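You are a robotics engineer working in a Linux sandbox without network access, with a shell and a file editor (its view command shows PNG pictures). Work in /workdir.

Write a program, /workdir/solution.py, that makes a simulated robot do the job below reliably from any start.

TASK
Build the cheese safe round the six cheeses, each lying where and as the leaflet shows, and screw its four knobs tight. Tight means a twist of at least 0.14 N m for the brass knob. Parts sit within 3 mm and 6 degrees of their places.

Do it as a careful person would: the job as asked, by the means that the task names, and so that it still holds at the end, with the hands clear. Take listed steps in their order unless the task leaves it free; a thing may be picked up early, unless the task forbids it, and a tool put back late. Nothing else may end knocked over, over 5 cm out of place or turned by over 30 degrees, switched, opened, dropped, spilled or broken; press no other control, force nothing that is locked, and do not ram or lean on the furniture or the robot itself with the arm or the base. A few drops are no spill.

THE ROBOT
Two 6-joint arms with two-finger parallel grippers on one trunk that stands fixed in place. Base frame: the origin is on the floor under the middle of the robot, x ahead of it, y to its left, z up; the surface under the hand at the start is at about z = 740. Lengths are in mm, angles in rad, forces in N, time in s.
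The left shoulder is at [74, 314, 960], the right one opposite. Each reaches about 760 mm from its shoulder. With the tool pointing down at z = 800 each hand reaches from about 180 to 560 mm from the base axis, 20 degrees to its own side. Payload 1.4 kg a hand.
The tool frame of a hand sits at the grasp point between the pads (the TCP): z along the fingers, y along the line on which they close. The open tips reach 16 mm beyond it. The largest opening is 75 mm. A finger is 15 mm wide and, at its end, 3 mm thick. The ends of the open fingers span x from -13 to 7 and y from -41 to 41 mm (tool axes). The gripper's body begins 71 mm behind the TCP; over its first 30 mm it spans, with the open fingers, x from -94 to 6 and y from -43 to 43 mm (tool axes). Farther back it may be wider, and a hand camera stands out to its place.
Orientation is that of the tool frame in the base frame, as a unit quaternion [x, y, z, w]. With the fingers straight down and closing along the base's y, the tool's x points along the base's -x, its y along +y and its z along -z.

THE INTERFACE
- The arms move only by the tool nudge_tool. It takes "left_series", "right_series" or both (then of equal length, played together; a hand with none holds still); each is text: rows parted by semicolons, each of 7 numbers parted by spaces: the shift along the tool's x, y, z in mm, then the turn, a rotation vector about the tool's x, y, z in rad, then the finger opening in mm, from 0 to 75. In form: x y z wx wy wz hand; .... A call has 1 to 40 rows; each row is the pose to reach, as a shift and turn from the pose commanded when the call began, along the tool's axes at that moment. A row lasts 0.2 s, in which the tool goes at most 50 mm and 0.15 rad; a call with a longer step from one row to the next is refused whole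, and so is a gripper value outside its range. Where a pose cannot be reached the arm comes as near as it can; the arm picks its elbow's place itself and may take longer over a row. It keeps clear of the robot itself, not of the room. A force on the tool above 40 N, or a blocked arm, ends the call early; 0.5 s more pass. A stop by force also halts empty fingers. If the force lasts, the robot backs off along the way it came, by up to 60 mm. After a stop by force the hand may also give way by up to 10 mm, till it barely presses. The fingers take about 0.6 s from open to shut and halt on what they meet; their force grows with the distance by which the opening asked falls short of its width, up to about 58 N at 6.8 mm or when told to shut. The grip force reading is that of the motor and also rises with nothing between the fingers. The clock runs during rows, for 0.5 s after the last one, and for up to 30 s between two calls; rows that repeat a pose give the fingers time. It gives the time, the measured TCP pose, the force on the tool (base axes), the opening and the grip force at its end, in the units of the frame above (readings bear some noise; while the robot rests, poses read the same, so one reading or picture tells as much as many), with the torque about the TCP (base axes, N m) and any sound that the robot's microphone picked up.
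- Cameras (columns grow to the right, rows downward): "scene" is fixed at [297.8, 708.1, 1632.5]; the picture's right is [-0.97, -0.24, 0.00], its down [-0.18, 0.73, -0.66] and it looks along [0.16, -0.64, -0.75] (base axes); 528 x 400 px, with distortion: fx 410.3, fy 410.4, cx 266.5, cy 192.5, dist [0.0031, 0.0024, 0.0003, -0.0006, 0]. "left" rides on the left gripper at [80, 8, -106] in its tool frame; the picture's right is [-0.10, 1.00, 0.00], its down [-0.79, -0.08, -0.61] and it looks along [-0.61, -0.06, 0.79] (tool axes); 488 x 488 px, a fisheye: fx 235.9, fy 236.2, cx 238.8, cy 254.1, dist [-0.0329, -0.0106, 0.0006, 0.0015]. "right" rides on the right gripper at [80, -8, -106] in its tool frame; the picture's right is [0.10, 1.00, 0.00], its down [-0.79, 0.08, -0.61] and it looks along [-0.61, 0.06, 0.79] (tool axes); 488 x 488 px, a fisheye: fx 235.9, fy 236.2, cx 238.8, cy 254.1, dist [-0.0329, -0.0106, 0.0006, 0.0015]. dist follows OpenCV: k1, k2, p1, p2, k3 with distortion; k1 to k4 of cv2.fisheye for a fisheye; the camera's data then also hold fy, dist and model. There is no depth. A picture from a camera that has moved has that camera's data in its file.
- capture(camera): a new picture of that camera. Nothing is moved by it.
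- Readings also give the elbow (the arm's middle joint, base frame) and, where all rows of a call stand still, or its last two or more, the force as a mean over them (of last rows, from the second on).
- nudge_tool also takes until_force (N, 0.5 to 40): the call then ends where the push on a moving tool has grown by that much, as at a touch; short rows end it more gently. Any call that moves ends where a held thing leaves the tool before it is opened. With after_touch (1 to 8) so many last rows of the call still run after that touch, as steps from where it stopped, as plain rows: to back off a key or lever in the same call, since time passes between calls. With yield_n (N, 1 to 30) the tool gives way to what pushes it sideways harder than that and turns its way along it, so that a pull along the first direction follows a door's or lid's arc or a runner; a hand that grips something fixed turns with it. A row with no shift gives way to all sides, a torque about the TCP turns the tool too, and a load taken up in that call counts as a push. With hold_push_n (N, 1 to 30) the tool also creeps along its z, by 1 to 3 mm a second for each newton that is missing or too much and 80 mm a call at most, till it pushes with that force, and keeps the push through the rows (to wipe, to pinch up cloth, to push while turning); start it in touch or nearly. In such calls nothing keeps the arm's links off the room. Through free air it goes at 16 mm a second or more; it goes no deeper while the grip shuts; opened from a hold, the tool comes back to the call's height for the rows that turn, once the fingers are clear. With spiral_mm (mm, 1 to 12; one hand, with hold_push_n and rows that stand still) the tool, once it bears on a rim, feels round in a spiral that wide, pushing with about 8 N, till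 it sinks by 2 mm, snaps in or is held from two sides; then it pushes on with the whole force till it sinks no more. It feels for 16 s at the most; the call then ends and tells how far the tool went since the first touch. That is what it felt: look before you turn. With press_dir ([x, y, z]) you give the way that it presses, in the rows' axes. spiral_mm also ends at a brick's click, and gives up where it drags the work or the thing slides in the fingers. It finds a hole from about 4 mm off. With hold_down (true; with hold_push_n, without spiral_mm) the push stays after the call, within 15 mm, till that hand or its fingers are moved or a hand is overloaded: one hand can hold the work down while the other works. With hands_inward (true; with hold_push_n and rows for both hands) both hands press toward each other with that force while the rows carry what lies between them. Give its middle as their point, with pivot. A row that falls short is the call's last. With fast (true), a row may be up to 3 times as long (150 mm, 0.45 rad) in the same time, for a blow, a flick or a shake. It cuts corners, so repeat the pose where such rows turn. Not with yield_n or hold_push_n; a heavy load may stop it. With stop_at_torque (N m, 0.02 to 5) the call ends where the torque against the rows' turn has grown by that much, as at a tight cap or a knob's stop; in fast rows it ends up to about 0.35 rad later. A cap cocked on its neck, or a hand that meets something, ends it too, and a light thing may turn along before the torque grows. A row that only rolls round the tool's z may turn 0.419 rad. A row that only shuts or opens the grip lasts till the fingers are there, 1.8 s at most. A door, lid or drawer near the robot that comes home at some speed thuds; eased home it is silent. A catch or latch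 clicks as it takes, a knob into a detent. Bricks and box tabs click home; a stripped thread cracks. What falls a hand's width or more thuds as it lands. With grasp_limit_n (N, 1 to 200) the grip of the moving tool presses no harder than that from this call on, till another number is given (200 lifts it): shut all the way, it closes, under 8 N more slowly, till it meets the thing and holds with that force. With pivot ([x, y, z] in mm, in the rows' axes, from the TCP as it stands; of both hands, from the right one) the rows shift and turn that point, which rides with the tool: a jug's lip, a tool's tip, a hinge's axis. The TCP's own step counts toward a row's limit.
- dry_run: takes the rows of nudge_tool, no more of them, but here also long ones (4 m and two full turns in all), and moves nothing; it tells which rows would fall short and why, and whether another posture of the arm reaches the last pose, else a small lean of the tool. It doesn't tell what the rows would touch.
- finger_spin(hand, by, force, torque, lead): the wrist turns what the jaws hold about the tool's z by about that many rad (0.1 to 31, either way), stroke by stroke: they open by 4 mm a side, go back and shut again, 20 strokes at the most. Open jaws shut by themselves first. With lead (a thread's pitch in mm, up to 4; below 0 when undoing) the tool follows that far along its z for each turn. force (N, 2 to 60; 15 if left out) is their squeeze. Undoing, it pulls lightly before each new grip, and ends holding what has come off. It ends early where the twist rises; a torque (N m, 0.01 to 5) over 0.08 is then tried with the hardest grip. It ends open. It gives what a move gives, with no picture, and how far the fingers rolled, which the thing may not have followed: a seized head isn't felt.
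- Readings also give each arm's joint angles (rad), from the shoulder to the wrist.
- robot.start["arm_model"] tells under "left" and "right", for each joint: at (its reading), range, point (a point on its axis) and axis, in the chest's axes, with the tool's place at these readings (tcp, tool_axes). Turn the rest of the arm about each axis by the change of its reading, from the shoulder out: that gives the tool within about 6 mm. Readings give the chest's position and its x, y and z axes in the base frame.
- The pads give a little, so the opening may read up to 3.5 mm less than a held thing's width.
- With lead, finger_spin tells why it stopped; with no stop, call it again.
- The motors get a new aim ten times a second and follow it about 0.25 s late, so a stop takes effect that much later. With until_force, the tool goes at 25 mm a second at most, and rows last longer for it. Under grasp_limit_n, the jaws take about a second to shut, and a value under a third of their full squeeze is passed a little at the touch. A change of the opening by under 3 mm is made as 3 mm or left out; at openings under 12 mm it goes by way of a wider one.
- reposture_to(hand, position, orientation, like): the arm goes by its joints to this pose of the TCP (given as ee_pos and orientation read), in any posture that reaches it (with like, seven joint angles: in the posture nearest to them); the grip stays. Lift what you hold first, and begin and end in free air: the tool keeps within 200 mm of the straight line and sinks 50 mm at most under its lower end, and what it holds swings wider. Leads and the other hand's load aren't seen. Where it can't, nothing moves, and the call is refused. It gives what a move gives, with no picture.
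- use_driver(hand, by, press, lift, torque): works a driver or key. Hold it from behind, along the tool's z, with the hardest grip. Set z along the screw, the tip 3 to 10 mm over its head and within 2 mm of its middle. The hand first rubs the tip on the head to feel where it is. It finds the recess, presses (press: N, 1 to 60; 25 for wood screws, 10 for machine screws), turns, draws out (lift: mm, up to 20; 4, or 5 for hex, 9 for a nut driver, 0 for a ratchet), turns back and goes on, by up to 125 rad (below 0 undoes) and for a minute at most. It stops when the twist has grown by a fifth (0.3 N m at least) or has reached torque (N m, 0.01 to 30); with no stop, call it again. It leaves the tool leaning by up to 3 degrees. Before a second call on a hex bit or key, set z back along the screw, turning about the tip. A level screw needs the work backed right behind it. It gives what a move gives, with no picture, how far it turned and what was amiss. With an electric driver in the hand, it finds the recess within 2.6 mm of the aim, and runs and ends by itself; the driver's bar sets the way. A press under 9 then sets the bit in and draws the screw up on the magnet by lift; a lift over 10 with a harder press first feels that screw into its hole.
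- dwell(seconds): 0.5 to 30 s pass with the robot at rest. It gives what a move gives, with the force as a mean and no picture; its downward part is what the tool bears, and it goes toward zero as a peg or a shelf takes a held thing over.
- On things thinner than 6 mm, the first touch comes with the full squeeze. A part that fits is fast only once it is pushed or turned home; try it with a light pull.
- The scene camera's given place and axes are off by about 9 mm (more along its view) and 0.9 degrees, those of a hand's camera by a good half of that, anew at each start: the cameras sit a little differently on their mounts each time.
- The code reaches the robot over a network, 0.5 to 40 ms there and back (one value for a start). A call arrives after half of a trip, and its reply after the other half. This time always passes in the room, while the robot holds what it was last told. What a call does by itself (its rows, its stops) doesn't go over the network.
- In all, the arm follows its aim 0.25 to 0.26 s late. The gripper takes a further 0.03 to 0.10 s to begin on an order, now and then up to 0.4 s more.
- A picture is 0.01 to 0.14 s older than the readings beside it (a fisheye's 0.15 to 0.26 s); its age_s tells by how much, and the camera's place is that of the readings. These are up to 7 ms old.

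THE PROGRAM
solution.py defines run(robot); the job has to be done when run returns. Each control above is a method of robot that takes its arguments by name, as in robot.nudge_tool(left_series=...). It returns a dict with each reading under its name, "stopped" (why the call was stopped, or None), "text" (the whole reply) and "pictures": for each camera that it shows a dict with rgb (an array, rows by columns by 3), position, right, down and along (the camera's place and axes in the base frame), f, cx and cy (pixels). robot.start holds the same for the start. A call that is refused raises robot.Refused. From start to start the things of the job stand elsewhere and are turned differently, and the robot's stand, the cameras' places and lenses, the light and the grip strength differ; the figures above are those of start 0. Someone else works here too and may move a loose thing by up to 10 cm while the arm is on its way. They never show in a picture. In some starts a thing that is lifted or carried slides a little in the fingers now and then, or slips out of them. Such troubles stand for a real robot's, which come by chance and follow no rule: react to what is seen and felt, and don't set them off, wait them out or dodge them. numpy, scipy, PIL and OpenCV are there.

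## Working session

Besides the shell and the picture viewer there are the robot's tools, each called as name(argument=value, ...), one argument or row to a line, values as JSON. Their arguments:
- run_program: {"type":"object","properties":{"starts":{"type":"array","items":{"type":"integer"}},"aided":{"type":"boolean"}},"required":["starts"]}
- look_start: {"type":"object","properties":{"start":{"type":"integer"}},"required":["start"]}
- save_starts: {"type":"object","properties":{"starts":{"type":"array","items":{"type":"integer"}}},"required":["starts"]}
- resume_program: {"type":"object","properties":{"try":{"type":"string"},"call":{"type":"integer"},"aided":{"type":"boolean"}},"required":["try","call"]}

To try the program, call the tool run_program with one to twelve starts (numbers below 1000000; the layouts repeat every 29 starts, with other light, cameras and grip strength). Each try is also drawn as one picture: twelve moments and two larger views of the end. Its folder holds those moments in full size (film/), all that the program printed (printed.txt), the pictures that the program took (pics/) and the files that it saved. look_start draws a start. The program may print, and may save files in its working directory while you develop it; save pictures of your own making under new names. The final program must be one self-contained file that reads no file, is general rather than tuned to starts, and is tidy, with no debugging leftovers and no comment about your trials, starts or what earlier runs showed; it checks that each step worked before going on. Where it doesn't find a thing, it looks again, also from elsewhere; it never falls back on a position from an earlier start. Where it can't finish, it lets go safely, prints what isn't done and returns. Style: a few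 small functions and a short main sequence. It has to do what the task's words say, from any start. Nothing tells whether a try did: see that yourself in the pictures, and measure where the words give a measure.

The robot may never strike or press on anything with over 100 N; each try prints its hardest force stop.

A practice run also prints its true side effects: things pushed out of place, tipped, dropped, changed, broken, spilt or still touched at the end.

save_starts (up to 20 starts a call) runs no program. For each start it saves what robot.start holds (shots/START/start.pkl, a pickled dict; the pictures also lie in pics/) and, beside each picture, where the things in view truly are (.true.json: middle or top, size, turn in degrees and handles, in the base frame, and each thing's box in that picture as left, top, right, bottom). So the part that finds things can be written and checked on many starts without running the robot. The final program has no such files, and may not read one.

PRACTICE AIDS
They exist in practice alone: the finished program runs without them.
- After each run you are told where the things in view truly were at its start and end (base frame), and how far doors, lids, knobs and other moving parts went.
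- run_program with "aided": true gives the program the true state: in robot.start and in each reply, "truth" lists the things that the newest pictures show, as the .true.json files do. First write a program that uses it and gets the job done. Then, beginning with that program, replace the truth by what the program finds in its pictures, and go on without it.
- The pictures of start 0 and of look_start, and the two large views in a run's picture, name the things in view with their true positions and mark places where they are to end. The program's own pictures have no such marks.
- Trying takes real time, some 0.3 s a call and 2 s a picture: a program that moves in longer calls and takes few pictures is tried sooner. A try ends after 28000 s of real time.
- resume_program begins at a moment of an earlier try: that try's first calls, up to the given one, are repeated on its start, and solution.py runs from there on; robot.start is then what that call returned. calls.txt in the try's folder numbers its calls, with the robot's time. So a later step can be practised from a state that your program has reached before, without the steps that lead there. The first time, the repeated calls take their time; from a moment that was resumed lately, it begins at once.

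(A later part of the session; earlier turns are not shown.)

```bash
cd /workdir && cat src/a_math.py src/b_shapes.py
```

```text
"""Builds the cheese safe with two arms, guided by the hand cameras.

Every part has a model. Its edges are fitted to each picture in one filter, which also learns the errors of the
arms and the camera mounts. Grasps and paths are planned on these models. Lengths are in mm, angles in rad.
"""
import itertools
from collections import namedtuple

import cv2
import numpy as np
from scipy.spatial import ConvexHull
from scipy.spatial.transform import Rotation

EX, EY, EZ = np.eye(3)
DEG = np.pi / 180
TABLE = 740.0


# ---------------------------------------------------------------- poses

def unit(v):
    return v / (np.linalg.norm(v, axis=-1, keepdims=True) + 1e-12)


def rot(v):
    return cv2.Rodrigues(np.asarray(v, float))[0]


def rotvec(R):
    return Rotation.from_matrix(R).as_rotvec()


def pose(p=(0, 0, 0), R=None):
    T = np.eye(4)
    T[:3, 3] = p
    if R is not None:
        T[:3, :3] = R
    return T


def flat(x, y, z, yaw=0.0):
    return pose((x, y, z), rot(yaw * EZ))


def twist(x):
    return pose(x[:3], rot(x[3:]))


def inv(T):
    return pose(-T[:3, :3].T @ T[:3, 3], T[:3, :3].T)


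def apply(T, P):
    return np.asarray(P, float) @ T[:3, :3].T + T[:3, 3]


def shifted(T, by):
    T = T.copy()
    T[..., :3, 3] += by
    return T


def yaw_of(T):
    return np.arctan2(T[1, 0], T[0, 0])


def gap(A, B):
    """The distance and the angle between two poses."""
    return np.linalg.norm(A[:3, 3] - B[:3, 3]), np.arccos(np.clip((np.sum(A[:3, :3] * B[:3, :3]) - 1) / 2, -1, 1))


def between(A, B, part):
    return pose(A[:3, 3] + (B[:3, 3] - A[:3, 3]) * part, rot(rotvec(B[:3, :3] @ A[:3, :3].T) * part) @ A[:3, :3])


# ---------------------------------------------------------------- arm kinematics

SIDE = {"left": 1.0, "right": -1.0}
Q_LOW = np.array([-2.583, -1.536, 0.035, -1.536, 0.035, -2.059])
Q_HIGH = np.array([3.019, 2.059, 3.054, 1.536, 3.107, 2.059])
UPPER, FORE, FORE_BEND = 264.0, np.hypot(245.0, 60.0), np.arctan2(60.0, 245.0)
DOWN = np.diag([-1.0, 1.0, -1.0])
FADE = 58.0  # this near to full stretch, a shift of the arm's foot along the arm begins to lose its effect


def chain(side, q):
    """Joint points, joint axes and tool pose for six joint angles."""
    links = (((60, 300 * side, 960), -side * EZ, q[0]), ((20, 0, 0), EY, q[1]), ((0, 0, 264), EY, q[2] - np.pi / 2),
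             ((245, 0, 60), EY, q[3] - np.pi / 2), ((0, 0, -74), side * EX, q[4] - np.pi / 2),
             ((0, 0, 0), side * EZ, q[5]))
    p, R, points, axes = np.zeros(3), np.eye(3), [], []
    for step, axis, angle in links:
        p = p + R @ step
        points.append(p)
        axes.append(R @ axis)
        R = R @ rot(axis * angle)
    return np.array(points), np.array(axes), pose(p + R @ (-44.0, 0, -166.3), R @ DOWN)


def fk(side, q):
    return chain(side, q)[2]


def ik(side, T, error=0.0, foot=np.zeros(3)):
    """Joint angles (elbow up) for one or many tool poses, and how far inside the arm's limits they lie."""
    x, y, z = (T[..., :3, i] for i in range(3))
    wrist = T[..., :3, 3] - 44.0 * x - 166.3 * z - (60, 300 * side, 960)
    turn = np.arctan2(wrist[..., 1], wrist[..., 0])
    ahead, across = (np.stack([np.cos(a), np.sin(a), 0 * a], -1) for a in (turn, turn + np.pi / 2))
    swing = np.arcsin(np.clip(np.sum(across * z, -1), -1, 1))
    pitch = np.arctan2(-np.sum(ahead * z, -1), -z[..., 2])
    roll = np.arctan2(-np.sum(across * x, -1), np.sum(across * y, -1))
    out, up = np.sum(ahead * wrist, -1) - 20 + 74 * np.sin(pitch), wrist[..., 2] + 74 * np.cos(pitch)
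    spare, outward = UPPER + FORE - np.hypot(out, up), (out * (ahead @ foot) + up * foot[2]) / np.hypot(out, up)
    spare = np.where(spare < FADE, (spare - outward) / np.maximum(1 - outward / FADE, 0.2), spare)
    bend = np.arccos(np.clip(((UPPER + FORE - spare) ** 2 - UPPER ** 2 - FORE ** 2) / (2 * UPPER * FORE), -1, 1))
    shoulder = np.arctan2(out, up) - np.arctan2(FORE * np.sin(bend), UPPER + FORE * np.cos(bend))
    elbow = bend + FORE_BEND
    q = np.stack([-side * turn, shoulder, elbow, pitch - shoulder - elbow + np.pi, side * swing + np.pi / 2,
                  side * roll], -1) - error
    return q, np.minimum(np.minimum(q - Q_LOW, Q_HIGH - q).min(-1), spare / 100)


def gravity(points, axes, T):
    """The torque of the arm's own weight at each joint (N m)."""
    centres = np.array([(points[1] + points[2]) / 2, (points[2] + points[3]) / 2, (points[3] + points[4]) / 2,
                        *apply(T, [(-44, 0, -150), (-40, 0, -90)])])
    lever = (centres[None] - points[:, None]) * np.triu(np.ones((6, 6)))[:, 1:, None]
    moment = np.array([1.24, 0.85, 0.46, 0.35, 0.6]) @ lever * 9.81e-3
    return moment[:, 0] * axes[:, 1] - moment[:, 1] * axes[:, 0]


def tool_frame(yaw, tilt=0.0, lean=0.0):
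    """Fingers down with the camera behind them as seen along `yaw`, the tips swung ahead and to the left."""
    return rot(yaw * EZ) @ rot(-tilt * EY) @ rot(lean * EX) @ DOWN


# ---------------------------------------------------------------- shapes

# The tone of a top face (log brightness, log red over blue, greenness), then how much each of these varies.
PAINTS = {
    "table": (4.75, -0.25, 0.02, 0.45, 0.12, 0.04), "marble": (5.33, 0.1, 0.02, 0.3, 0.11, 0.04),
    "mat": (5.15, 0.68, 0.21, 0.3, 0.2, 0.07), "hole": (3.9, 0.35, 0.05, 0.6, 0.4, 0.1),
    "pine": (4.85, 0.8, 0.11, 0.42, 0.25, 0.06), "teak": (4.3, 1.2, 0.03, 0.42, 0.33, 0.12),
    "brass": (4.4, 1.2, 0.33, 0.7, 0.4, 0.15), "white": (5.45, 0.13, 0.03, 0.3, 0.13, 0.04),
    "yellow": (5.0, 1.2, 0.39, 0.35, 0.28, 0.08), "orange": (5.05, 1.05, 0.2, 0.35, 0.28, 0.07),
    "grey": (5.15, 0.09, 0.01, 0.3, 0.11, 0.04), "black": (3.6, 0.2, 0.02, 0.55, 0.25, 0.07),
    "vague": (4.7, 0.2, 0.04, 0.6, 0.5, 0.1)}
PAINT = {name: i for i, name in enumerate(PAINTS)}
TONES = np.array(list(PAINTS.values()))


def rect(a, b, x=0.0, y=0.0):
    return np.array([(-a, -b), (a, -b), (a, b), (-a, b)]) + (x, y)


def disc(r, x=0.0, y=0.0, n=20):
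    a = np.arange(n) * 2 * np.pi / n
    return np.column_stack([np.cos(a), np.sin(a)]) * r * (1 + 3.3 / n ** 2) + (x, y)


def rounded(a, r):
    arcs = [k * np.pi / 2 + np.linspace(np.pi, 1.5 * np.pi, 4) for k in range(4)]
    return np.vstack([c + r * np.column_stack([np.cos(t), np.sin(t)]) for c, t in zip(rect(a - r, a - r), arcs)])


class Solid:
    """A body lofted through counter-clockwise outlines at rising heights; one outline alone makes a marking."""

    def __init__(self, paint, *levels, at=np.eye(4)):
        self.paint = PAINT[paint]
        self.rings = apply(at, [np.column_stack([outline, np.full(len(outline), z)]) for z, outline in levels])
        self.up = at[:3, 2]
        corners = self.rings.reshape(-1, 3)
        hull = ConvexHull(corners if len(levels) > 1 else np.vstack([corners, corners - 0.1 * self.up]))
        self.planes = hull.equations[np.unique(hull.equations.round(3) + 0.0, axis=0, return_index=True)[1]]
        self.centre = (corners.min(0) + corners.max(0)) / 2
        self.radius = np.linalg.norm(corners - self.centre, axis=1).max()

    def edges(self):
        """Start, end, and the normals of the faces on the left and on the right of each edge."""
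        ring, after = self.rings, np.roll(self.rings, -1, 1)
        walls = unit(np.cross(after[1:] - ring[:-1], ring[1:] - after[:-1]))
        cap = np.broadcast_to(self.up, ring[:1].shape)
        faces = np.concatenate([-cap, walls, cap])
        around = np.stack([ring, after, faces[1:], faces[:-1]], 2).reshape(-1, 4, 3)
        upward = np.stack([ring[:-1], ring[1:], np.roll(walls, 1, 1), walls], 2).reshape(-1, 4, 3)
        edges = np.concatenate([around, upward])
        return edges[np.sum(np.cross(edges[:, 2], edges[:, 3]) * (edges[:, 1] - edges[:, 0]), 1) > -1e-6]

    def distance(self, P):
        return (P @ self.planes[:, :3].T + self.planes[:, 3]).max(-1)

    def hit(self, origin, rays):
        """How far each ray goes till it meets the body's hull, and the normal there."""
        along = rays @ self.planes[:, :3].T + 1e-12
        t = -(self.planes[:, :3] @ origin + self.planes[:, 3]) / along
        entry = np.where(along < 0, t, -np.inf)
        near = entry.max(1)
        met = (near > 0) & (near < np.where(along > 0, t, np.inf).min(1))
        return np.where(met, near, np.inf), self.planes[entry.argmax(1), :3]


def prism(paint, outline, low, high):
    return Solid(paint, (low, outline), (high, outline))


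class Shape:
    """Solids with points spread along their edges."""

    def __init__(self, solids, step=4.0, sharp=0.8):
        self.solids, rows = solids, []
        for k, solid in enumerate(solids):
            for a, b, left, right in solid.edges():
                length = np.linalg.norm(b - a)
                n = max(int(length / step), int(length > 1.4))
                rows += [(*(a + (b - a) * (i + 0.5) / n), *unit(b - a), *left, *right, k) for i in range(n)]
        rows = np.array(rows)
        for k, solid in enumerate(solids):
            aside = 0.4 * (rows[:, 6:9] - rows[:, 9:12])
            seam = np.minimum(solid.distance(rows[:, :3] + aside), solid.distance(rows[:, :3] - aside)) < 0
            same = [j != k and solids[j].paint == solid.paint for j in rows[:, 12].astype(int)]
            rows = rows[~(seam & same)]
        self.points, self.along, self.left, self.right = (rows[:, i:i + 3] for i in (0, 3, 6, 9))
        self.solid, self.crease = rows[:, 12].astype(int), np.sum(self.left * self.right, 1) < sharp
        self.paint = np.array([s.paint for s in solids])[self.solid]
        self.low, self.high = self.points.min(0), self.points.max(0)
        cloud = np.vstack([s.rings.reshape(-1, 3) for s in solids] + [self.points])
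        self.cloud = cloud[np.unique(cloud // 5, axis=0, return_index=True)[1]]

    def distance(self, P):
        return np.min([s.distance(P) for s in self.solids if len(s.rings) > 1], 0)


CORNERS = rect(100.0, 75.0)
BASE_TOP, POST_HEIGHT, TENON, STUD, ROOF_THICK, PANEL_HEIGHT, SHELF_TOP, KNOB_HEIGHT = 24, 110, 15, 22, 10, 108, 56, 22
RACK_TOP, POST_RACK_TOP = 20, 22


def base_shape(half=120, half_y=95, socket=8.8, mat=24.9, pitch=52.3, cx=100, cy=75, top=BASE_TOP):
    return Shape([prism("marble", rect(half, half_y), 0, top)]
                 + [Solid("hole", (top + 0.1, rect(socket, socket, *c))) for c in rect(cx, cy)]
                 + [Solid("mat", (top + 0.2, disc(mat, x, n=28))) for x in (-pitch, 0, pitch)], 5)


def post_shape(half=13, groove=4.9, floor=6.8, height=POST_HEIGHT, stud=2.9, tip=STUD, tenon=7.5, depth=TENON):
    a, g, f = half, groove, floor
    blocks = ((-a, -a, f, f), (f, -a, a, -g), (-a, f, -g, a), (g, g, a, a))
    return Shape([prism("teak", [(x, y), (X, y), (X, Y), (x, Y)], 0, height) for x, y, X, Y in blocks]
                 + [prism("teak", rect(tenon, tenon), -depth, 0), prism("brass", disc(stud, n=10), height, height + tip)], 3.5)


def panel_shape(half, bar=13, thick=4, height=PANEL_HEIGHT, stile=14):
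    inner = half - stile
    return Shape([prism("pine", rect(stile / 2, thick, s * (half - stile / 2)), 0, height) for s in (-1, 1)]
                 + [prism("pine", rect(inner, thick), z, z + bar) for z in (0, height - bar)]
                 + [prism("vague", rect(inner, 0.3), bar, height - bar)], 5)


def shelf_shape(half=85, half_y=60, slat=6.75, thick=11.6, rail=9.5, drop=11.6, leg=10, top=SHELF_TOP):
    ys = np.linspace(slat - half_y, half_y - slat, 4)
    return Shape([prism("pine", rect(half, slat, 0, y), top - thick, top) for y in ys]
                 + [prism("pine", rect(rail / 2, half_y, s * (half - rail / 2)), top - drop, top) for s in (-1, 1)]
                 + [prism("pine", rect(leg / 2, leg / 2, *c), 0, top - drop)
                    for c in rect(half - leg / 2, half_y - leg / 2)], 5)


def roof_shape(half=116, half_y=91, thick=ROOF_THICK, hole=4.5, handle=11.8, top=37, bevel=2.6, cx=100, cy=75):
    return Shape([prism("teak", rect(half, half_y), 0, thick),
                  Solid("pine", (thick, disc(handle)), (top - bevel, disc(handle)), (top, disc(handle - bevel)))]
                 + [Solid("hole", (thick + 0.1, disc(hole, *c, n=12))) for c in rect(cx, cy)], 5)


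def round_shape(paint, r, height, bevel, drop, foot=3.0):
    return Shape([Solid(paint, (0, disc(r - foot)), (foot, disc(r)), (height - drop, disc(r)),
                        (height, disc(r - bevel)))], 3)


def square_shape(half=23, r=6.5, height=24.3, bevel=3):
    return Shape([Solid("orange", (0, rounded(half - bevel, r - bevel)), (bevel, rounded(half, r)),
                        (height - bevel, rounded(half, r)), (height, rounded(half - bevel, r - bevel)))], 3)


def pyramid_shape(half=23.1, r=6.1, top=12, height=37.3, skirt=11.4, r2=3.1):
    return Shape([Solid("grey", (0, rounded(half, r)), (skirt, rounded(half, r)), (height, rounded(top, r2)))], 3, 0.94)


def heart_shape(half=24.8, long=45, height=24):
    t = -np.arange(32) * np.pi / 16
    y = 13 * np.cos(t) - 5 * np.cos(2 * t) - 2 * np.cos(3 * t) - np.cos(4 * t)
    outline = np.column_stack([half * np.sin(t) ** 3, (y + 2.54) * long / 28.92])
    return Shape([prism("white", outline, 0, height)], 3)


def log_shape(r=16, half=36, height=29, bevel=2.7, mid=13):
    def section(radius):
        return np.clip(disc(radius, 0, mid, 14), (-99, 0), (99, height - r + radius))
    return Shape([Solid("grey", (-half, section(r - bevel)), (bevel - half, section(r)), (half - bevel, section(r)),
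                        (half, section(r - bevel)), at=pose(R=rot(np.pi / 2 * EX)))], 3)


def post_rack_shape(half=100, half_y=28, top=POST_RACK_TOP, socket=8.8):
    return Shape([prism("pine", rect(half, half_y), 0, top)]
                 + [Solid("hole", (top + 0.1, rect(socket, socket, x))) for x in (-75, -25, 25, 75)], 5)


def panel_rack_shape(half=102.5, half_y=76, top=RACK_TOP, slot=94.6, wide=5):
    return Shape([prism("pine", rect(half, half_y), 0, top)]
                 + [Solid("hole", (top + 0.1, rect(slot, wide, 0, y))) for y in (-57, -19, 19, 57)], 6)


def finger_shape(side, n0=6.0, f0=-6.9, t0=2.8, n1=6.25, t1=7.55, z1=-11.4, n2=6.45, t2=19.2, z2=-40, slope=0.84, back=0.03, p0=0.15):
    def level(z, near, thick):
        far, pad = f0 - slope * (16 - z), p0 + back * (16 - z)
        outline = np.array([(far, pad), (near, pad), (near, thick), (far, thick)]) * (1, side)
        return z, outline[::side]
    return Shape([Solid("black", level(z1, n1, t1), level(16, n0, t0)), Solid("black", level(z2, n2, t2), level(z1, n1, t1)),
                  Solid("vague", level(-69, 7, 25), level(-52, 7, 25), level(z2 + 1, n2, t2 - 0.5))], 2.0)


def palm_shape():
    return Shape([prism("vague", rect(51, 45, -44), -90, -63), prism("vague", disc(32, -44, n=10), -200, -90),
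                  prism("vague", rect(15, 15, 89), -140, -122), prism("vague", rect(8, 15, 80), -122, -104),
                  prism("vague", rect(47, 5, 35), -140, -120)]
                 + [Solid("vague", (-62.5, rect(51, y, -44))) for y in (10, 28)], 6)


SHAPES = {
    "base": base_shape(), "post": post_shape(), "short": panel_shape(67), "long": panel_shape(92),
    "shelf": shelf_shape(), "roof": roof_shape(), "knob": round_shape("brass", 11, KNOB_HEIGHT, 4, 4, 0.5),
    "white": round_shape("white", 23, 34, 4, 4), "yellow": round_shape("yellow", 23, 26, 4, 4),
    "square": square_shape(), "pyramid": pyramid_shape(), "heart": heart_shape(), "log": log_shape(),
    "post rack": post_rack_shape(), "panel rack": panel_rack_shape(),
    "finger+": finger_shape(1), "finger-": finger_shape(-1), "palm": palm_shape()}
```

```bash
cd /workdir && cat src/c_belief.py
```

```text
# ---------------------------------------------------------------- what is known, and how pictures improve it

def spread(*values):
    """Six standard deviations from three in mm and three in degrees."""
    return np.array(values, float) * (1, 1, 1, DEG, DEG, DEG)


def lying(shift, turn):
    return spread(shift, shift, 0.25, 0.15, 0.15, turn)


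class Belief:
    """The mean and covariance of all small unknown errors: of the arms, the cameras and the things."""

    def __init__(self):
        self.mean, self.cov = np.zeros(0), np.zeros((0, 0))
        self.things, self.arms = [], []

    def add(self, n):
        self.mean, self.cov = np.pad(self.mean, (0, n)), np.pad(self.cov, (0, n))
        return slice(len(self.mean) - n, len(self.mean))

    def reset(self, index, sigma):
        self.mean[index] = self.cov[index] = self.cov[:, index] = 0
        self.cov[index, index] = np.diag(np.square(sigma))

    def bodies(self):
        placed = [t for t in self.things if t.known and getattr(t.parent, "known", True)]
        return placed + [part for arm in self.arms for part in arm.parts]


class Frame:
    """An uncertain pose that rides on a parent frame (None: the room)."""

    def __init__(self, belief, kind=None):
        self.belief, self.kind, self.shape, self.index = belief, kind, SHAPES.get(kind), belief.add(6)
        self.parent, self.pivot, self.rest, self.known = None, np.eye(4), np.eye(4), False

    def put(self, parent, local, sigma, pivot=None):
        self.parent, self.pivot, self.known = parent, local if pivot is None else pivot, True
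        self.rest = inv(self.pivot) @ local
        self.belief.reset(self.index, sigma)
        return self

    def loosen(self, sigma):
        self.belief.cov = self.belief.cov.copy()
        self.belief.cov[self.index, self.index] += np.diag(np.square(sigma))

    def shift(self):
        return self.belief.mean[self.index][:3]

    def local(self):
        return self.pivot @ twist(self.belief.mean[self.index]) @ self.rest

    def pose(self):
        return self.local() if self.parent is None else self.parent.pose() @ self.local()

    def jacobian(self):
        """How the frame moves in the room (as a twist) with each unknown."""
        J = np.zeros((6, len(self.belief.mean))) if self.parent is None else self.parent.jacobian()
        G = self.pose() @ inv(self.rest)
        R = G[:3, :3]
        J[:, self.index] = np.block([[R, np.cross(G[:3, 3], R.T).T], [0 * R, R]])
        return J

    def rides_on(self, frame):
        return self is frame or (self.parent is not None and self.parent.rides_on(frame))

    def with_riders(self):
        return [t for t in self.belief.things if t is self or (t.known and t.rides_on(self))]


class Linkage:
    """An arm whose true joint angles differ from the readings by offsets, sag, and a part that comes and goes."""

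    OFFSET = np.array([0.4, 0.4, 0.5, 3.0, 1.6, 3.5]) * DEG
    SAG = np.array([0.0, 0.05, 0.05, 0.4, 0.4, 0.3]) * DEG
    SLACK = np.array([0.06, 0.06, 0.08, 0.15, 0.15, 0.3]) * DEG

    def __init__(self, belief, side, q, mount):
        self.belief, self.side, self.q, self.mount, self.tints = belief, side, q, mount, []
        self.offset, self.sag, self.slack = belief.add(6), belief.add(6), belief.add(6)
        self.foot, self.camera = Frame(belief), Frame(belief)
        self.parts = [Frame(belief, kind).put(self, np.eye(4), np.zeros(6)) for kind in ("finger+", "finger-", "palm")]
        for index, sigma in ((self.offset, self.OFFSET), (self.sag, 0.6 * self.SAG), (self.slack, self.SLACK)):
            belief.reset(index, sigma)
        self.foot.put(None, np.eye(4), spread(2.5, 2.5, 3, 0.3, 0.8, 0), pose((60, 300 * side, 920)))
        self.camera.put(self, mount, spread(4, 4, 5, 0.4, 0.4, 0.4))
        points, axes, T = chain(side, ik(side, pose((400, 300 * side, 800), DOWN))[0])
        tie = np.eye(len(belief.mean))  # the readings are true where the hand points down ahead of the shoulder
        tie[self.foot.index, self.offset][:3] = np.cross(T[:3, 3] - points, axes).T
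        belief.cov = tie @ belief.cov @ tie.T
        self.set_reading(q, 75.0)
        belief.arms.append(self)

    def set_reading(self, q, width):
        b, keep = self.belief, np.exp(-np.abs(q - self.q).sum() / 0.6)
        b.mean[self.slack] *= keep
        b.cov[self.slack] *= keep
        b.cov[:, self.slack] *= keep
        b.cov[self.slack, self.slack] += np.diag(self.SLACK ** 2 * (1 - keep ** 2))
        self.q, self.width, self.load, self.cache = q, width, gravity(*chain(self.side, q)), (None, None)
        for finger, sign in zip(self.parts, (1, -1)):
            finger.pivot = pose(sign * width / 2 * EY)

    def error(self, load):
        x = self.belief.mean
        return x[self.offset] + x[self.slack] + (self.SAG + x[self.sag]) * load

    def lost(self, points):
        """The part of the foot's shift that doesn't reach the tool, with the joints at these points."""
        return self.foot.shift() * max(0, 1 - (UPPER + FORE - np.linalg.norm(points[3] - points[1])) / FADE)

    def links_at(self, q):
        """The true joint points, joint axes and tool pose for some readings."""
        F, (points, axes, T) = self.foot.pose(), chain(self.side, q + self.error(self.load))
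        lost = self.lost(points)
        points[3:] -= lost
        return apply(F, points), axes @ F[:3, :3].T, F @ shifted(T, -lost)

    def links(self):
        if self.cache[0] != self.belief.mean.tobytes():
            self.cache = self.belief.mean.tobytes(), self.links_at(self.q)
        return self.cache[1]

    def pose(self):
        return self.links()[2]

    def jacobian(self):
        points, axes, _ = self.links()
        J, S = self.foot.jacobian(), np.hstack([np.cross(points, axes), axes]).T
        J[:, self.offset], J[:, self.slack], J[:, self.sag] = S, S, S * self.load
        return J

    def rides_on(self, frame):
        return self is frame


def link_balls(points, axes):
    """Centres and radii of balls that cover an arm from its shoulder to its wrist."""
    upper, fore = np.linspace(points[1], points[2], 6), np.linspace(points[2], points[3], 7)
    return np.vstack([upper, fore, points[4], points[4] + 45 * unit(np.cross(points[4] - points[3], axes[3]))]), 45.0


def tone(rgb):
    """Log brightness, log red over blue, and greenness."""
    r, g, b = np.moveaxis(np.log(rgb + 10), -1, 0)
    return np.stack([np.log(rgb.mean(-1) + 10), r - b, g - (r + b) / 2], -1)


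class Picture:
    """A fisheye picture, with the readings of both arms at its time."""

    def __init__(self, data, arm):
        self.arm, self.readings = arm, [(a.q, a.width) for a in arm.belief.arms]
        self.focal, self.centre = np.array([data["f"], data["fy"]]), np.array([data["cx"] + 1.3, data["cy"] + 0.3])
        self.dist, self.raw = data["dist"], data["rgb"]
        self.rgb = cv2.GaussianBlur(self.raw.astype(np.float32), (0, 0), 0.6)
        tones = tone(self.rgb[20:230:3, 60:430:3]).reshape(-1, 3)
        arm.tints.append(np.percentile(tones[tones[:, 0] >= np.median(tones[:, 0]), 1], 20))
        self.cast = np.array([0, np.median(arm.tints) + 0.29, 0])

    def recall(self):
        """Sets the arms' models as they stood for this picture."""
        for arm, reading in zip(self.arm.belief.arms, self.readings):
            arm.set_reading(*reading)
        return self

    def project(self, X):
        r = np.hypot(X[..., 0], X[..., 1]) + 1e-9
        angle = np.arctan2(r, X[..., 2])
        bent = angle * np.polyval([*self.dist[::-1], 1], np.minimum(angle, 1.5) ** 2)
        return X[..., :2] * (bent / r)[..., None] * self.focal + self.centre

    def shows(self, uv):
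        return np.linalg.norm(uv - 243.5, axis=-1) < 233

    def tones(self, rgb):
        return tone(rgb) - self.cast * np.clip((252 - rgb.max(-1, keepdims=True)) / 20, 0, 1)

    def colours(self, uv):
        return cv2.remap(self.rgb, uv.astype(np.float32), None, cv2.INTER_CUBIC).clip(0, 255)


def cast_rays(picture, rays, owner=None, solid=None):
    """Distance, paint and upward share of the normal of what each ray meets first, its own solid aside."""
    belief, eye = picture.arm.belief, picture.arm.camera.pose()[:3, 3]
    depth = np.where(rays[:, 2] < -0.05, (TABLE - eye[2]) / np.minimum(rays[:, 2], -0.05), 1e4)
    on_table = np.all(np.abs(eye[:2] + depth[:, None] * rays[:, :2] - (470, -50)) < (340, 600), 1)
    paint, upward = np.where(on_table, PAINT["table"], PAINT["vague"]), np.ones(len(rays))
    for body in belief.bodies():
        T = body.pose()
        origin, local = apply(inv(T), eye), rays @ T[:3, :3]
        for k, s in enumerate(body.shape.solids):
            to_centre = s.centre - origin
            near = np.maximum(local @ to_centre, 0) ** 2 > to_centre @ to_centre - s.radius ** 2
            near = np.flatnonzero(near if owner is None else near & ((owner != id(body)) | (solid != k)))
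            if len(near):
                t, normal = s.hit(origin, local[near])
                first = t < depth[near]
                near = near[first]
                depth[near], paint[near], upward[near] = t[first], s.paint, normal[first] @ T[2, :3]
    for arm in belief.arms:
        if arm is not picture.arm:
            centres, radius = link_balls(*arm.links()[:2])
            t = rays @ (centres - eye).T
            t = np.where((t > 0) & (np.sum((centres - eye) ** 2, 1) - t ** 2 < radius ** 2), t, np.inf).min(1)
            paint[t < depth] = PAINT["vague"]
            depth = np.minimum(depth, t)
    return depth, paint, upward


def expected(paint, upward):
    tones = TONES[paint]
    tones[:, 0] -= np.where(paint == PAINT["black"], 0, 0.7 * (1 - np.clip(upward, 0, 1)))
    return tones


def distinct(sides):
    """Whether the tones on the two sides of each edge differ enough to be sure that it shows."""
    return np.linalg.norm((sides[:, 0, :3] - sides[:, 1, :3]) / (0.3, 0.3, 0.15), axis=1) > 1


def visible_edges(picture, bodies, faint=False):
    """For each body, the edge points in view and the tones expected on their left and right."""
    C, rows = picture.arm.camera.pose(), []
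    for body in bodies:
        T, s = body.pose(), body.shape
        to_eye = apply(inv(T), C[:3, 3]) - s.points
        far = np.linalg.norm(to_eye, axis=1)
        left, right = np.sum(s.left * to_eye, 1) / far, np.sum(s.right * to_eye, 1) / far
        use = (np.maximum(left, right) > 0) & (s.crease | (np.minimum(left, right) < 0)) & (far < 750)
        use &= picture.shows(picture.project(apply(inv(C) @ T, s.points))) & (s.paint != PAINT["vague"])
        i = np.flatnonzero(use)
        rows.append((i, np.full(len(i), id(body)), s.solid[i], s.paint[i], -unit(to_eye[i]) @ T[:3, :3].T, far[i],
                     np.column_stack([left[i], right[i]]), np.column_stack([s.left[i], s.right[i]]).reshape(-1, 2, 3) @ T[2, :3]))
    index, owner, solid, paint, rays, far, facing, upward = map(np.concatenate, zip(*rows))
    depth, behind, behind_up = cast_rays(picture, rays, owner, solid)
    sides = np.stack([expected(np.where(facing[:, k] > 0, paint, behind),
                               np.where(facing[:, k] > 0, upward[:, k], behind_up)) for k in (0, 1)], 1)
    sliver = (facing.min(1) > 0) & (facing.min(1) < 0.12)
    seen = (depth > far - 2.0) & (distinct(sides) | faint) & ~sliver
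    seen &= (behind != PAINT["vague"]) | (depth > far + 10) | (facing.min(1) > 0)
    return {b: (index[m], sides[m]) for b in bodies for m in [seen & (owner == id(b))] if m.sum() >= 6}


def edge_geometry(picture, body, index):
    """Where edge points fall in the picture, the edges' normals there, and how they shift with a twist of the body."""
    C, T = picture.arm.camera.pose(), body.pose()
    X = apply(T, body.shape.points[index])
    seen = apply(inv(C), X)
    uv = picture.project(seen)
    slope = (picture.project(seen[:, None] + 0.01 * C[:3, :3]) - uv[:, None]) / 0.01
    along = unit(np.einsum("ni,nij->nj", body.shape.along[index] @ T[:3, :3].T, slope))
    normal = along[:, ::-1] * (-1, 1)
    g = np.einsum("nij,nj->ni", slope, normal)
    return uv, normal, np.hstack([g, np.cross(X, g)])


def search_edges(picture, uv, normal, sides, sigma):
    """The likeliest edge on each normal: its offset in pixels and the belief in it."""
    reach = int(2.5 * sigma.max()) + 2
    steps = np.arange(-2 * reach - 4, 2 * reach + 5) / 2
    profile = picture.colours(uv[:, None] + steps[:, None] * normal[:, None])
    tones, steps = picture.tones(profile), steps[4:-4]
    rise = np.linalg.norm(profile[:, 2:] - profile[:, :-2], axis=2)
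    before, here, after = rise[:, 2:-4], rise[:, 3:-3], rise[:, 4:-2]
    offset = steps + 0.25 * np.clip((after - before) / np.maximum(2 * here - before - after, 1e-6), -1, 1)
    offset -= 0.2 * np.tanh(2 * (tones[:, :-8, 0] - tones[:, 8:, 0]))
    strength = (here / (profile[:, 4:-4].mean(2) + 25) / 0.1) ** 2
    misfit = sum(np.minimum((((t - sides[:, k, None, :3]) / sides[:, k, None, 3:]) ** 2).sum(2), 9)
                 for k, t in enumerate((tones[:, :-8], tones[:, 8:])))
    chance = ((here > before) & (here >= after)) * strength / (1 + strength) * np.exp(-misfit / 4)
    chance *= np.exp(-0.5 * (offset / sigma[:, None]) ** 2)
    best = np.arange(len(uv)), chance.argmax(1)
    return offset[best], chance[best] / (chance.sum(1) + 0.04)


def fit(picture, bodies, rounds=7, widest=12.0, jolt=0.0):
    """Fits the bodies' edges to the picture, updates the belief, and tells how well each body matched (0 to 1)."""
    belief, camera = picture.arm.belief, picture.arm.camera
    prior, scores, cov = belief.mean, {}, belief.cov
    belief.mean = prior + jolt
    for n in range(rounds):
        if n in (0, rounds // 2, rounds - 2):
            edges = visible_edges(picture, bodies, n == rounds - 2)
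        H, pull, eye = np.zeros_like(cov), np.zeros_like(prior), camera.jacobian()
        for body, (index, sides) in edges.items():
            uv, normal, J = edge_geometry(picture, body, index)
            A = body.jacobian() - eye
            doubt = np.sqrt(np.maximum(np.sum(J @ (A @ belief.cov @ A.T) * J, 1), 0))
            sigma = np.hypot(0.7, np.minimum(doubt, widest) * max(0, 1 - n / (rounds - 2.0)) ** 2)
            offset, weight = search_edges(picture, uv, normal, sides, sigma)
            scores[body] = weight[distinct(sides)].sum() / max(distinct(sides).sum(), 1), distinct(sides).sum()
            weight *= min(1, 25 / (weight.sum() + 1e-6)) / (0.6 * sigma) ** 2
            H += A.T @ (J.T * weight) @ J @ A
            pull += A.T @ (J.T @ (weight * offset))
        cov = np.linalg.solve(np.eye(len(H)) + belief.cov @ H, belief.cov)
        belief.mean = prior + cov @ (pull + H @ (belief.mean - prior))
    belief.cov = (cov + cov.T) / 2
    return scores


def overall(scores):
    return sum(match * n for match, n in scores) / (sum(n for _, n in scores) + 3)


def best_fit(picture, bodies, tries, enough=0.7):
    """Fits from several starting points, drawn from the belief, till one matches well."""
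    belief, rng, results = picture.arm.belief, np.random.default_rng(0), []
    mean, cov = belief.mean, belief.cov
    while len(results) < tries and not (results and results[-1][0] > enough):
        belief.mean, belief.cov = mean, cov
        jolt = rng.multivariate_normal(0 * mean, cov, check_valid="ignore") if results else 0.0
        scores = fit(picture, bodies, 12, 8 if results else 12, jolt)
        results.append((overall(scores.values()), belief.mean, belief.cov))
    match, belief.mean, belief.cov = max(results, key=lambda result: result[0])
    return match
```

```bash
cd /workdir && cat src/d_find.py src/e_motion.py
```

```text
# ---------------------------------------------------------------- finding things on the table

CELL = 3.0
GRID = np.stack(np.meshgrid(np.arange(90, 880, CELL), np.arange(-760, 690, CELL), indexing="ij"), -1)
SYMMETRY = {"knob": 0, "white": 0, "yellow": 0, "square": 4, "pyramid": 4, "heart": 1, "post": 1}


def hidden_by(picture, bodies):
    """The pixels that these bodies or the other arm cover."""
    C, mask = picture.arm.camera.pose(), np.zeros(picture.raw.shape[:2], np.uint8)
    clouds = [apply(inv(C) @ b.pose(), s.rings.reshape(-1, 3)) for b in bodies for s in b.shape.solids if len(s.rings) > 1]
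    for arm in picture.arm.belief.arms:
        centres, radius = link_balls(*arm.links()[:2])
        clouds += [c + radius * np.vstack([np.eye(3), -np.eye(3)]) for c in apply(inv(C), centres) if arm is not picture.arm]
    for X in clouds:
        if np.linalg.norm(X.mean(0)) > 50 and X[:, 2].min() > -40:
            X = X[::len(X) // 40 + 1]
            cv2.fillConvexPoly(mask, cv2.convexHull(picture.project((X[:, None] + X).reshape(-1, 3)).astype(np.int32)), 1)
    return cv2.dilate(mask, np.ones((3, 3))) > 0


class Overhead:
    """Maps from above: how much each spot, at a given height, looks like a given paint in some pictures."""

    def __init__(self, pictures):
        self.views, self.spots, self.maps = [], {}, {}
        for picture in pictures:
            C, tones = picture.recall().arm.camera.pose(), picture.tones(picture.rgb)
            clear = picture.shows(np.moveaxis(np.indices(tones.shape[:2]), 0, 2))
            clear &= ~hidden_by(picture, picture.arm.belief.bodies())
            light, blue, green = np.median(tones[clear & (np.abs(tones[..., 1] + 0.3) < 0.12) & (tones[..., 0] > 4)], 0)
            dark = 10 / np.exp(tones[..., 0])
            misfit = ((np.maximum(tones[..., 1] - blue * (1 - dark + 10 / np.exp(light)), 0) / (0.08 + 0.3 * dark)) ** 2
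                      + ((tones[..., 2] - green) / (0.04 + 0.2 * dark)) ** 2 + (np.maximum(tones[..., 0] - light, 0) / 0.25) ** 4)
            self.views.append((picture, C, np.dstack([tones, 1 / (1 + (misfit / 4) ** 2), clear]).astype(np.float32)))

    def level(self, height):
        """For each picture, the tones and the likeness to the table over the grid, and their weight."""
        if height not in self.spots:
            self.spots[height] = []
            for picture, C, layers in self.views:
                X = apply(inv(C), np.dstack([GRID, np.full(GRID.shape[:2], TABLE + height)]))
                far, seen = np.linalg.norm(X, axis=2), cv2.remap(layers, picture.project(X).astype(np.float32), None, 1)
                weight = seen[..., 4] * (350 / far) ** 3 * (C[2, 3] - TABLE) / far
                self.spots[height].append((seen[..., :3], seen[..., 3], weight.astype(np.float32)))
        return self.spots[height]

    def likeness(self, paint, height):
        if (paint, height) not in self.maps:
            total, weights = 0.005 * (paint == PAINT["table"]), 0.01
            for tones, table, weight in self.level(height):
                misfit = np.sum(((tones - TONES[paint, :3]) / TONES[paint, 3:] / (1.8, 1.3, 1.3)) ** 2, 2)
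                total += weight * (1.4 * table if paint == PAINT["table"] else (1 - table ** 2) / (1 + (misfit / 6) ** 2))
                weights += weight
            self.maps[paint, height] = np.minimum(total / weights, 1).astype(np.float32)
        return self.maps[paint, height]

    def table_top(self, things):
        """Where the table's top is, with all that lies on it."""
        seen = cv2.morphologyEx(np.uint8(self.likeness(PAINT["table"], 0) > 0.5), cv2.MORPH_OPEN, np.ones((3, 3)))
        _, labels, stats, _ = cv2.connectedComponentsWithStats(seen)
        top = (labels == 1 + stats[1:, -1].argmax()) | covered(things)
        ends = top[:, np.abs(GRID[0, :, 1]) > 470].sum(1)  # between the ends, the robot's stand is as blue as the table
        top[:np.flatnonzero(ends[:100] < ends[100:150].mean() / 2).max(initial=0) + 1] = top[:, [0, -1]] = False
        return cv2.morphologyEx(np.pad(np.uint8(top), 20), cv2.MORPH_CLOSE, np.ones((35, 35)))[20:-20, 20:-20] > 0

    def candidates(self, thing, allowed, count):
        """The poses on the table at which the maps look most like the thing."""
        inside, around = top_view(thing)
        folds = SYMMETRY.get(thing.kind, 2)
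        yaws = np.arange(0, 2 * np.pi / folds, (4 if thing.shape.high[0] > 60 else 12) * DEG) if folds else [0.0]

        def match(marks, yaw):
            total = np.zeros(np.add(GRID.shape[:2], 120), np.float32)
            for x, y, height, paint in marks:
                i, j = 60 - np.round(rot(yaw * EZ)[:2, :2] @ (x, y) / CELL).astype(int)
                total[i:i + len(GRID), j:j + GRID.shape[1]] += self.likeness(paint, height)
            return total[60:-60, 60:-60] / len(marks)
        scores, found = np.array([(match(inside, a) * match(around, a)) ** 2 for a in yaws]) * allowed, []
        while len(found) < count and scores.max() > 0.02:
            k, i, j = np.unravel_index(scores.argmax(), scores.shape)
            found.append((flat(*GRID[i, j], TABLE, yaws[k]), scores.max()))
            turn = np.abs(np.angle(np.exp(1j * folds * (np.array(yaws) - yaws[k])))) / max(folds, 1)
            scores[turn < 0.5, max(i - 5, 0):i + 6, max(j - 5, 0):j + 7] = 0
        return found


def top_view(thing):
    """Marks (x, y, height, paint) on a thing and its riders as seen from above, and on the table round it."""
    shape = thing.shape
    low, high = shape.low[:2] - 14, shape.high[:2] + 14
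    step = np.clip((high - low).max() / 60, 1, 3)
    xy = np.stack(np.meshgrid(*(np.arange(a, b, step) for a, b in zip(low, high)), indexing="ij"), -1)
    height, paint = np.zeros(xy.shape[:2]), np.zeros(xy.shape[:2], np.uint8)
    rays = unit(np.dstack([xy, np.full(xy.shape[:2], -1e5)])).reshape(-1, 3)
    for part in thing.with_riders():
        T = inv(part.pose()) @ thing.pose()
        for solid in part.shape.solids:
            z = 1e5 + (solid.hit(apply(T, 1e5 * EZ), rays @ T[:3, :3].T)[0] * rays[:, 2]).reshape(height.shape)
            paint[z > height], height = solid.paint, np.maximum(height, z)
    depth, away = (cv2.distanceTransform(m.astype(np.uint8), cv2.DIST_L2, 3) * step for m in (paint > 0, paint == 0))
    marks, pick = np.dstack([xy, np.round(height / 8) * 8, paint]), np.random.default_rng(0).permutation
    rim = (depth > 2) & ((depth < 10) | (paint == PAINT["mat"]) | (height > 100))
    inside = [pick(marks[(paint == p) & rim])[:60] for p in np.unique(paint[rim]) if p not in (PAINT["hole"], PAINT["brass"] * (height.max() > 100))]
    around = pick(marks[(away > 3) & (away < 9)])[:50]
    around[:, 2] = np.round(shape.high[2] / 12) * 8
    return ([(x, y, z, int(p)) for x, y, z, p in group] for group in (np.vstack(inside), around))


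def footprint(thing, T=None):
    low, high = thing.shape.low, thing.shape.high
    corners = rect(*(high - low)[:2] / 2, *(high + low)[:2] / 2)
    return apply(thing.pose() if T is None else T, np.column_stack([corners, np.zeros(4)]))[:, :2]


def cells(P):
    """The cells of the grid under some points."""
    index = np.int32((P[..., :2] - GRID[0, 0]) / CELL + 0.5).clip(0, np.array(GRID.shape[:2]) - 1)
    return index[..., 0], index[..., 1]


def covered(things, T=None):
    mask = np.zeros(GRID.shape[:2], np.uint8)
    for thing in things:
        cv2.fillConvexPoly(mask, np.round((footprint(thing, T) - GRID[0, 0]) / CELL)[:, ::-1].astype(np.int32), 1)
    return mask > 0


def try_pose(thing, T, pictures, sigma):
    """Fits a thing from a guessed pose in the pictures that show it best, and tells how well it matched."""
    thing.put(None, T, sigma)
    group, worth = thing.with_riders(), []
    for picture in pictures:
        far = np.linalg.norm(picture.recall().arm.camera.pose()[:3, 3] - T[:3, 3])
        worth.append(sum(len(index) for index, _ in visible_edges(picture, group).values()) / far ** 2)
    best = [pictures[i] for i in np.argsort(worth)[::-1][:3] if worth[i] > 0]
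    effort = (12, 12) if sigma[0] > 10 else (7, 5)
    return overall([score for picture in best for score in fit(picture.recall(), group, *effort).values()])


def find(things, pictures, least=0.55, sigma=lying(3, 5), table=None):
    """Looks for things that lie on the table; the best matches claim their places first."""
    belief, offers = things[0].belief, []
    for thing in things:
        thing.known = False
    overhead = Overhead(pictures)
    others = [t for t in belief.things if t.known and t.parent is None]
    for kind in dict.fromkeys(t.kind for t in things):
        alike = [t for t in things if t.kind == kind]
        free = ~covered(others) & ((overhead.table_top(others) if table is None else table) | (alike[0].shape.high[0] > 60))
        guesses = overhead.candidates(alike[0], free, len(alike) + 3)
        if "rack" in kind:
            guesses += [(T @ flat(0, 0, 0, np.pi), likeness) for T, likeness in guesses]
        for T, likeness in guesses:
            saved = belief.mean.copy(), belief.cov.copy()
            match = try_pose(alike[0], T, pictures, sigma)
            offers.append((match + 0.3 * likeness, match, kind, T, alike[0].pose()))
            (belief.mean, belief.cov), alike[0].known = saved, False
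    for _, match, kind, guess, T in sorted(offers, key=lambda offer: -offer[0]):
        thing = next((t for t in things if t.kind == kind and not t.known), None)
        if thing and match > least and all(np.linalg.norm((t.pose() - T)[:2, 3]) > 20 for t in things if t.known):
            try_pose(thing, guess, pictures, sigma)
    note("  offers", [(o[2], round(o[1], 2), o[4][:2, 3].round()) for o in sorted(offers, key=lambda o: -o[0])[:3 * len(things)] if len(things) < 4])



# ---------------------------------------------------------------- moving the arms

class Trouble(Exception):
    """A step did not go as planned."""


class Hopeless(Exception):
    """The job can't be finished."""


def eased(n):
    t = np.arange(1, n + 1) / n
    return t - np.sin(2 * np.pi * t) / (4 * np.pi)


def play(moves, rest=1, **options):
    """Sends a row for each commanded pose of one or both arms; tells whether the torque asked for ended them."""
    moves = {arm: np.array([*aims] + [aims[-1]] * rest) for arm, aims in moves.items()}
    first = next(iter(moves))
    for k in range(0, len(moves[first]), 40):
        for arm, aims in moves.items():
            rows = np.round([(*D[:3, 3], *rotvec(D[:3, :3]), arm.opening) for D in inv(arm.aim) @ aims[k:k + 40]], 5)
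            options[arm.hand + "_series"] = "; ".join(" ".join("%.5f" % v for v in row) for row in rows)
        reply = first.robot.nudge_tool(**options)
        for arm in first.belief.arms:
            arm.read(reply)
        stopped = reply["stopped"] or ("out of reach" in reply["text"] and "a pose was out of reach")
        for arm, aims in moves.items():
            arm.aim = fk(arm.side, arm.q) if stopped else aims[k:k + 40][-1]
        if stopped and "torque" in stopped:
            return True
        if stopped:
            first.blocked += [] if "left the tool" in stopped else [moves[first][-1]]
            raise Trouble(stopped)
    return False


class Arm(Linkage):
    """One arm. Poses given to it are true poses in the room; `aim` is the command, in the terms of its readings."""

    def __init__(self, robot, belief, hand):
        self.robot, self.hand, self.side, self.opening, self.held = robot, hand, SIDE[hand], 75.0, None
        self.aim, self.reply, self.blocked = self.as_read(robot.start), robot.start, []
        mount = inv(self.aim) @ self.camera_of(robot.start["pictures"][hand])
        super().__init__(belief, self.side, ik(self.side, self.aim)[0], mount)

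    @staticmethod
    def camera_of(data):
        return pose(data["position"], np.column_stack([data["right"], data["down"], data["along"]]))

    def as_read(self, reply):
        return pose(reply[self.hand + "_ee_pos"], fk(self.side, np.delete(reply[self.hand + "_joint angles"], 2))[:3, :3])

    def read(self, reply):
        self.reply = reply
        self.set_reading(ik(self.side, self.as_read(reply))[0], reply[self.hand + "_width"])

    def reach(self, T):
        """How far one or many poses lie inside the arm's limits and clear of the robot's chest."""
        q, margin = ik(self.side, inv(self.foot.pose()) @ T, self.belief.mean[self.offset], self.foot.shift())
        wrist = np.maximum(T[..., :3, :] @ (-44, 0, -166.3, 1) - (130, np.inf, 900), 0)
        return np.min([margin, 2 * (1.2 - q[..., 0]), np.linalg.norm(wrist, axis=-1) / 100 - 1.05], 0)

    def joints_for(self, T):
        T = inv(self.foot.pose()) @ T
        q = ik(self.side, shifted(T, self.lost(chain(self.side, ik(self.side, T, 0, self.foot.shift())[0])[0])))[0]
        return q - self.error(gravity(*chain(self.side, q - self.error(self.load))))

    def aim_for(self, T):
        return fk(self.side, self.joints_for(T))

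    def commanded(self):
        """The true pose that the command stands for."""
        return self.links_at(ik(self.side, self.aim)[0])[2]

    def lag(self):
        """How far the tool trails its command."""
        return (self.commanded() - self.pose())[:3, 3]

    def follow(self, path, speed=1.0, **options):
        """Goes smoothly along a path of closely spaced joint angles."""
        poses = [fk(self.side, q) for q in path]
        steps = np.column_stack([[*map(gap, poses, poses[1:])], np.abs(np.diff(path, axis=0))]) / ((45,) + (0.14,) * 7)
        rows = np.cumsum([0, *steps.max(1)])
        times = eased(int(1.5 * rows[-1] / speed) + 2) * rows[-1]
        path = np.transpose([np.interp(times, rows, v) for v in path.T])
        return play({self: [fk(self.side, q) for q in path]}, fast=speed > 1, **options)

    def glide(self, aim, step=12.0, **options):
        """Changes the command along a straight line, by about `step` mm a row."""
        d, a = gap(self.aim, aim)
        return play({self: [between(self.aim, aim, t) for t in eased(int(max(d / step, a / 0.08)) + 2)]}, **options)

    def line(self, T, step=12.0, **options):
        return self.glide(self.aim_for(T), step, **options)

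    def nudge(self, shift, turn=(0, 0, 0), step=12.0, **options):
        """Changes the command by a shift and a turn in the room's axes."""
        T = self.commanded()
        return self.line(pose(T[:3, 3] + shift, rot(turn) @ T[:3, :3]), step, **options)

    def miss(self, T):
        """The shift and the turn that would bring the tool to a pose."""
        here = self.pose()
        return T[:3, 3] - here[:3, 3], rotvec(T[:3, :3] @ here[:3, :3].T)

    def settle(self, T, tolerance=0.8, tries=3):
        for _ in range(tries):
            shift, turn = self.miss(T)
            if np.hypot(np.linalg.norm(shift), 70 * np.linalg.norm(turn)) < tolerance:
                break
            if np.linalg.norm(self.lag()) > 12:
                raise Trouble("something is in the way of the %s hand" % self.hand)
            self.nudge(0.7 * shift, 0.7 * turn)

    def open(self, width):
        self.opening = float(np.clip(width, 0, 75))
        play({self: [self.aim]}, rest=0)

    def grip(self, force):
        self.opening = 0.0
        play({self: [self.aim]}, rest=1, grasp_limit_n=force)

    def look(self):
        data = self.robot.capture(camera=self.hand)["pictures"][self.hand]
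        self.set_reading(ik(self.side, self.camera_of(data) @ inv(self.mount))[0], self.width)
        return Picture(data, self)
```

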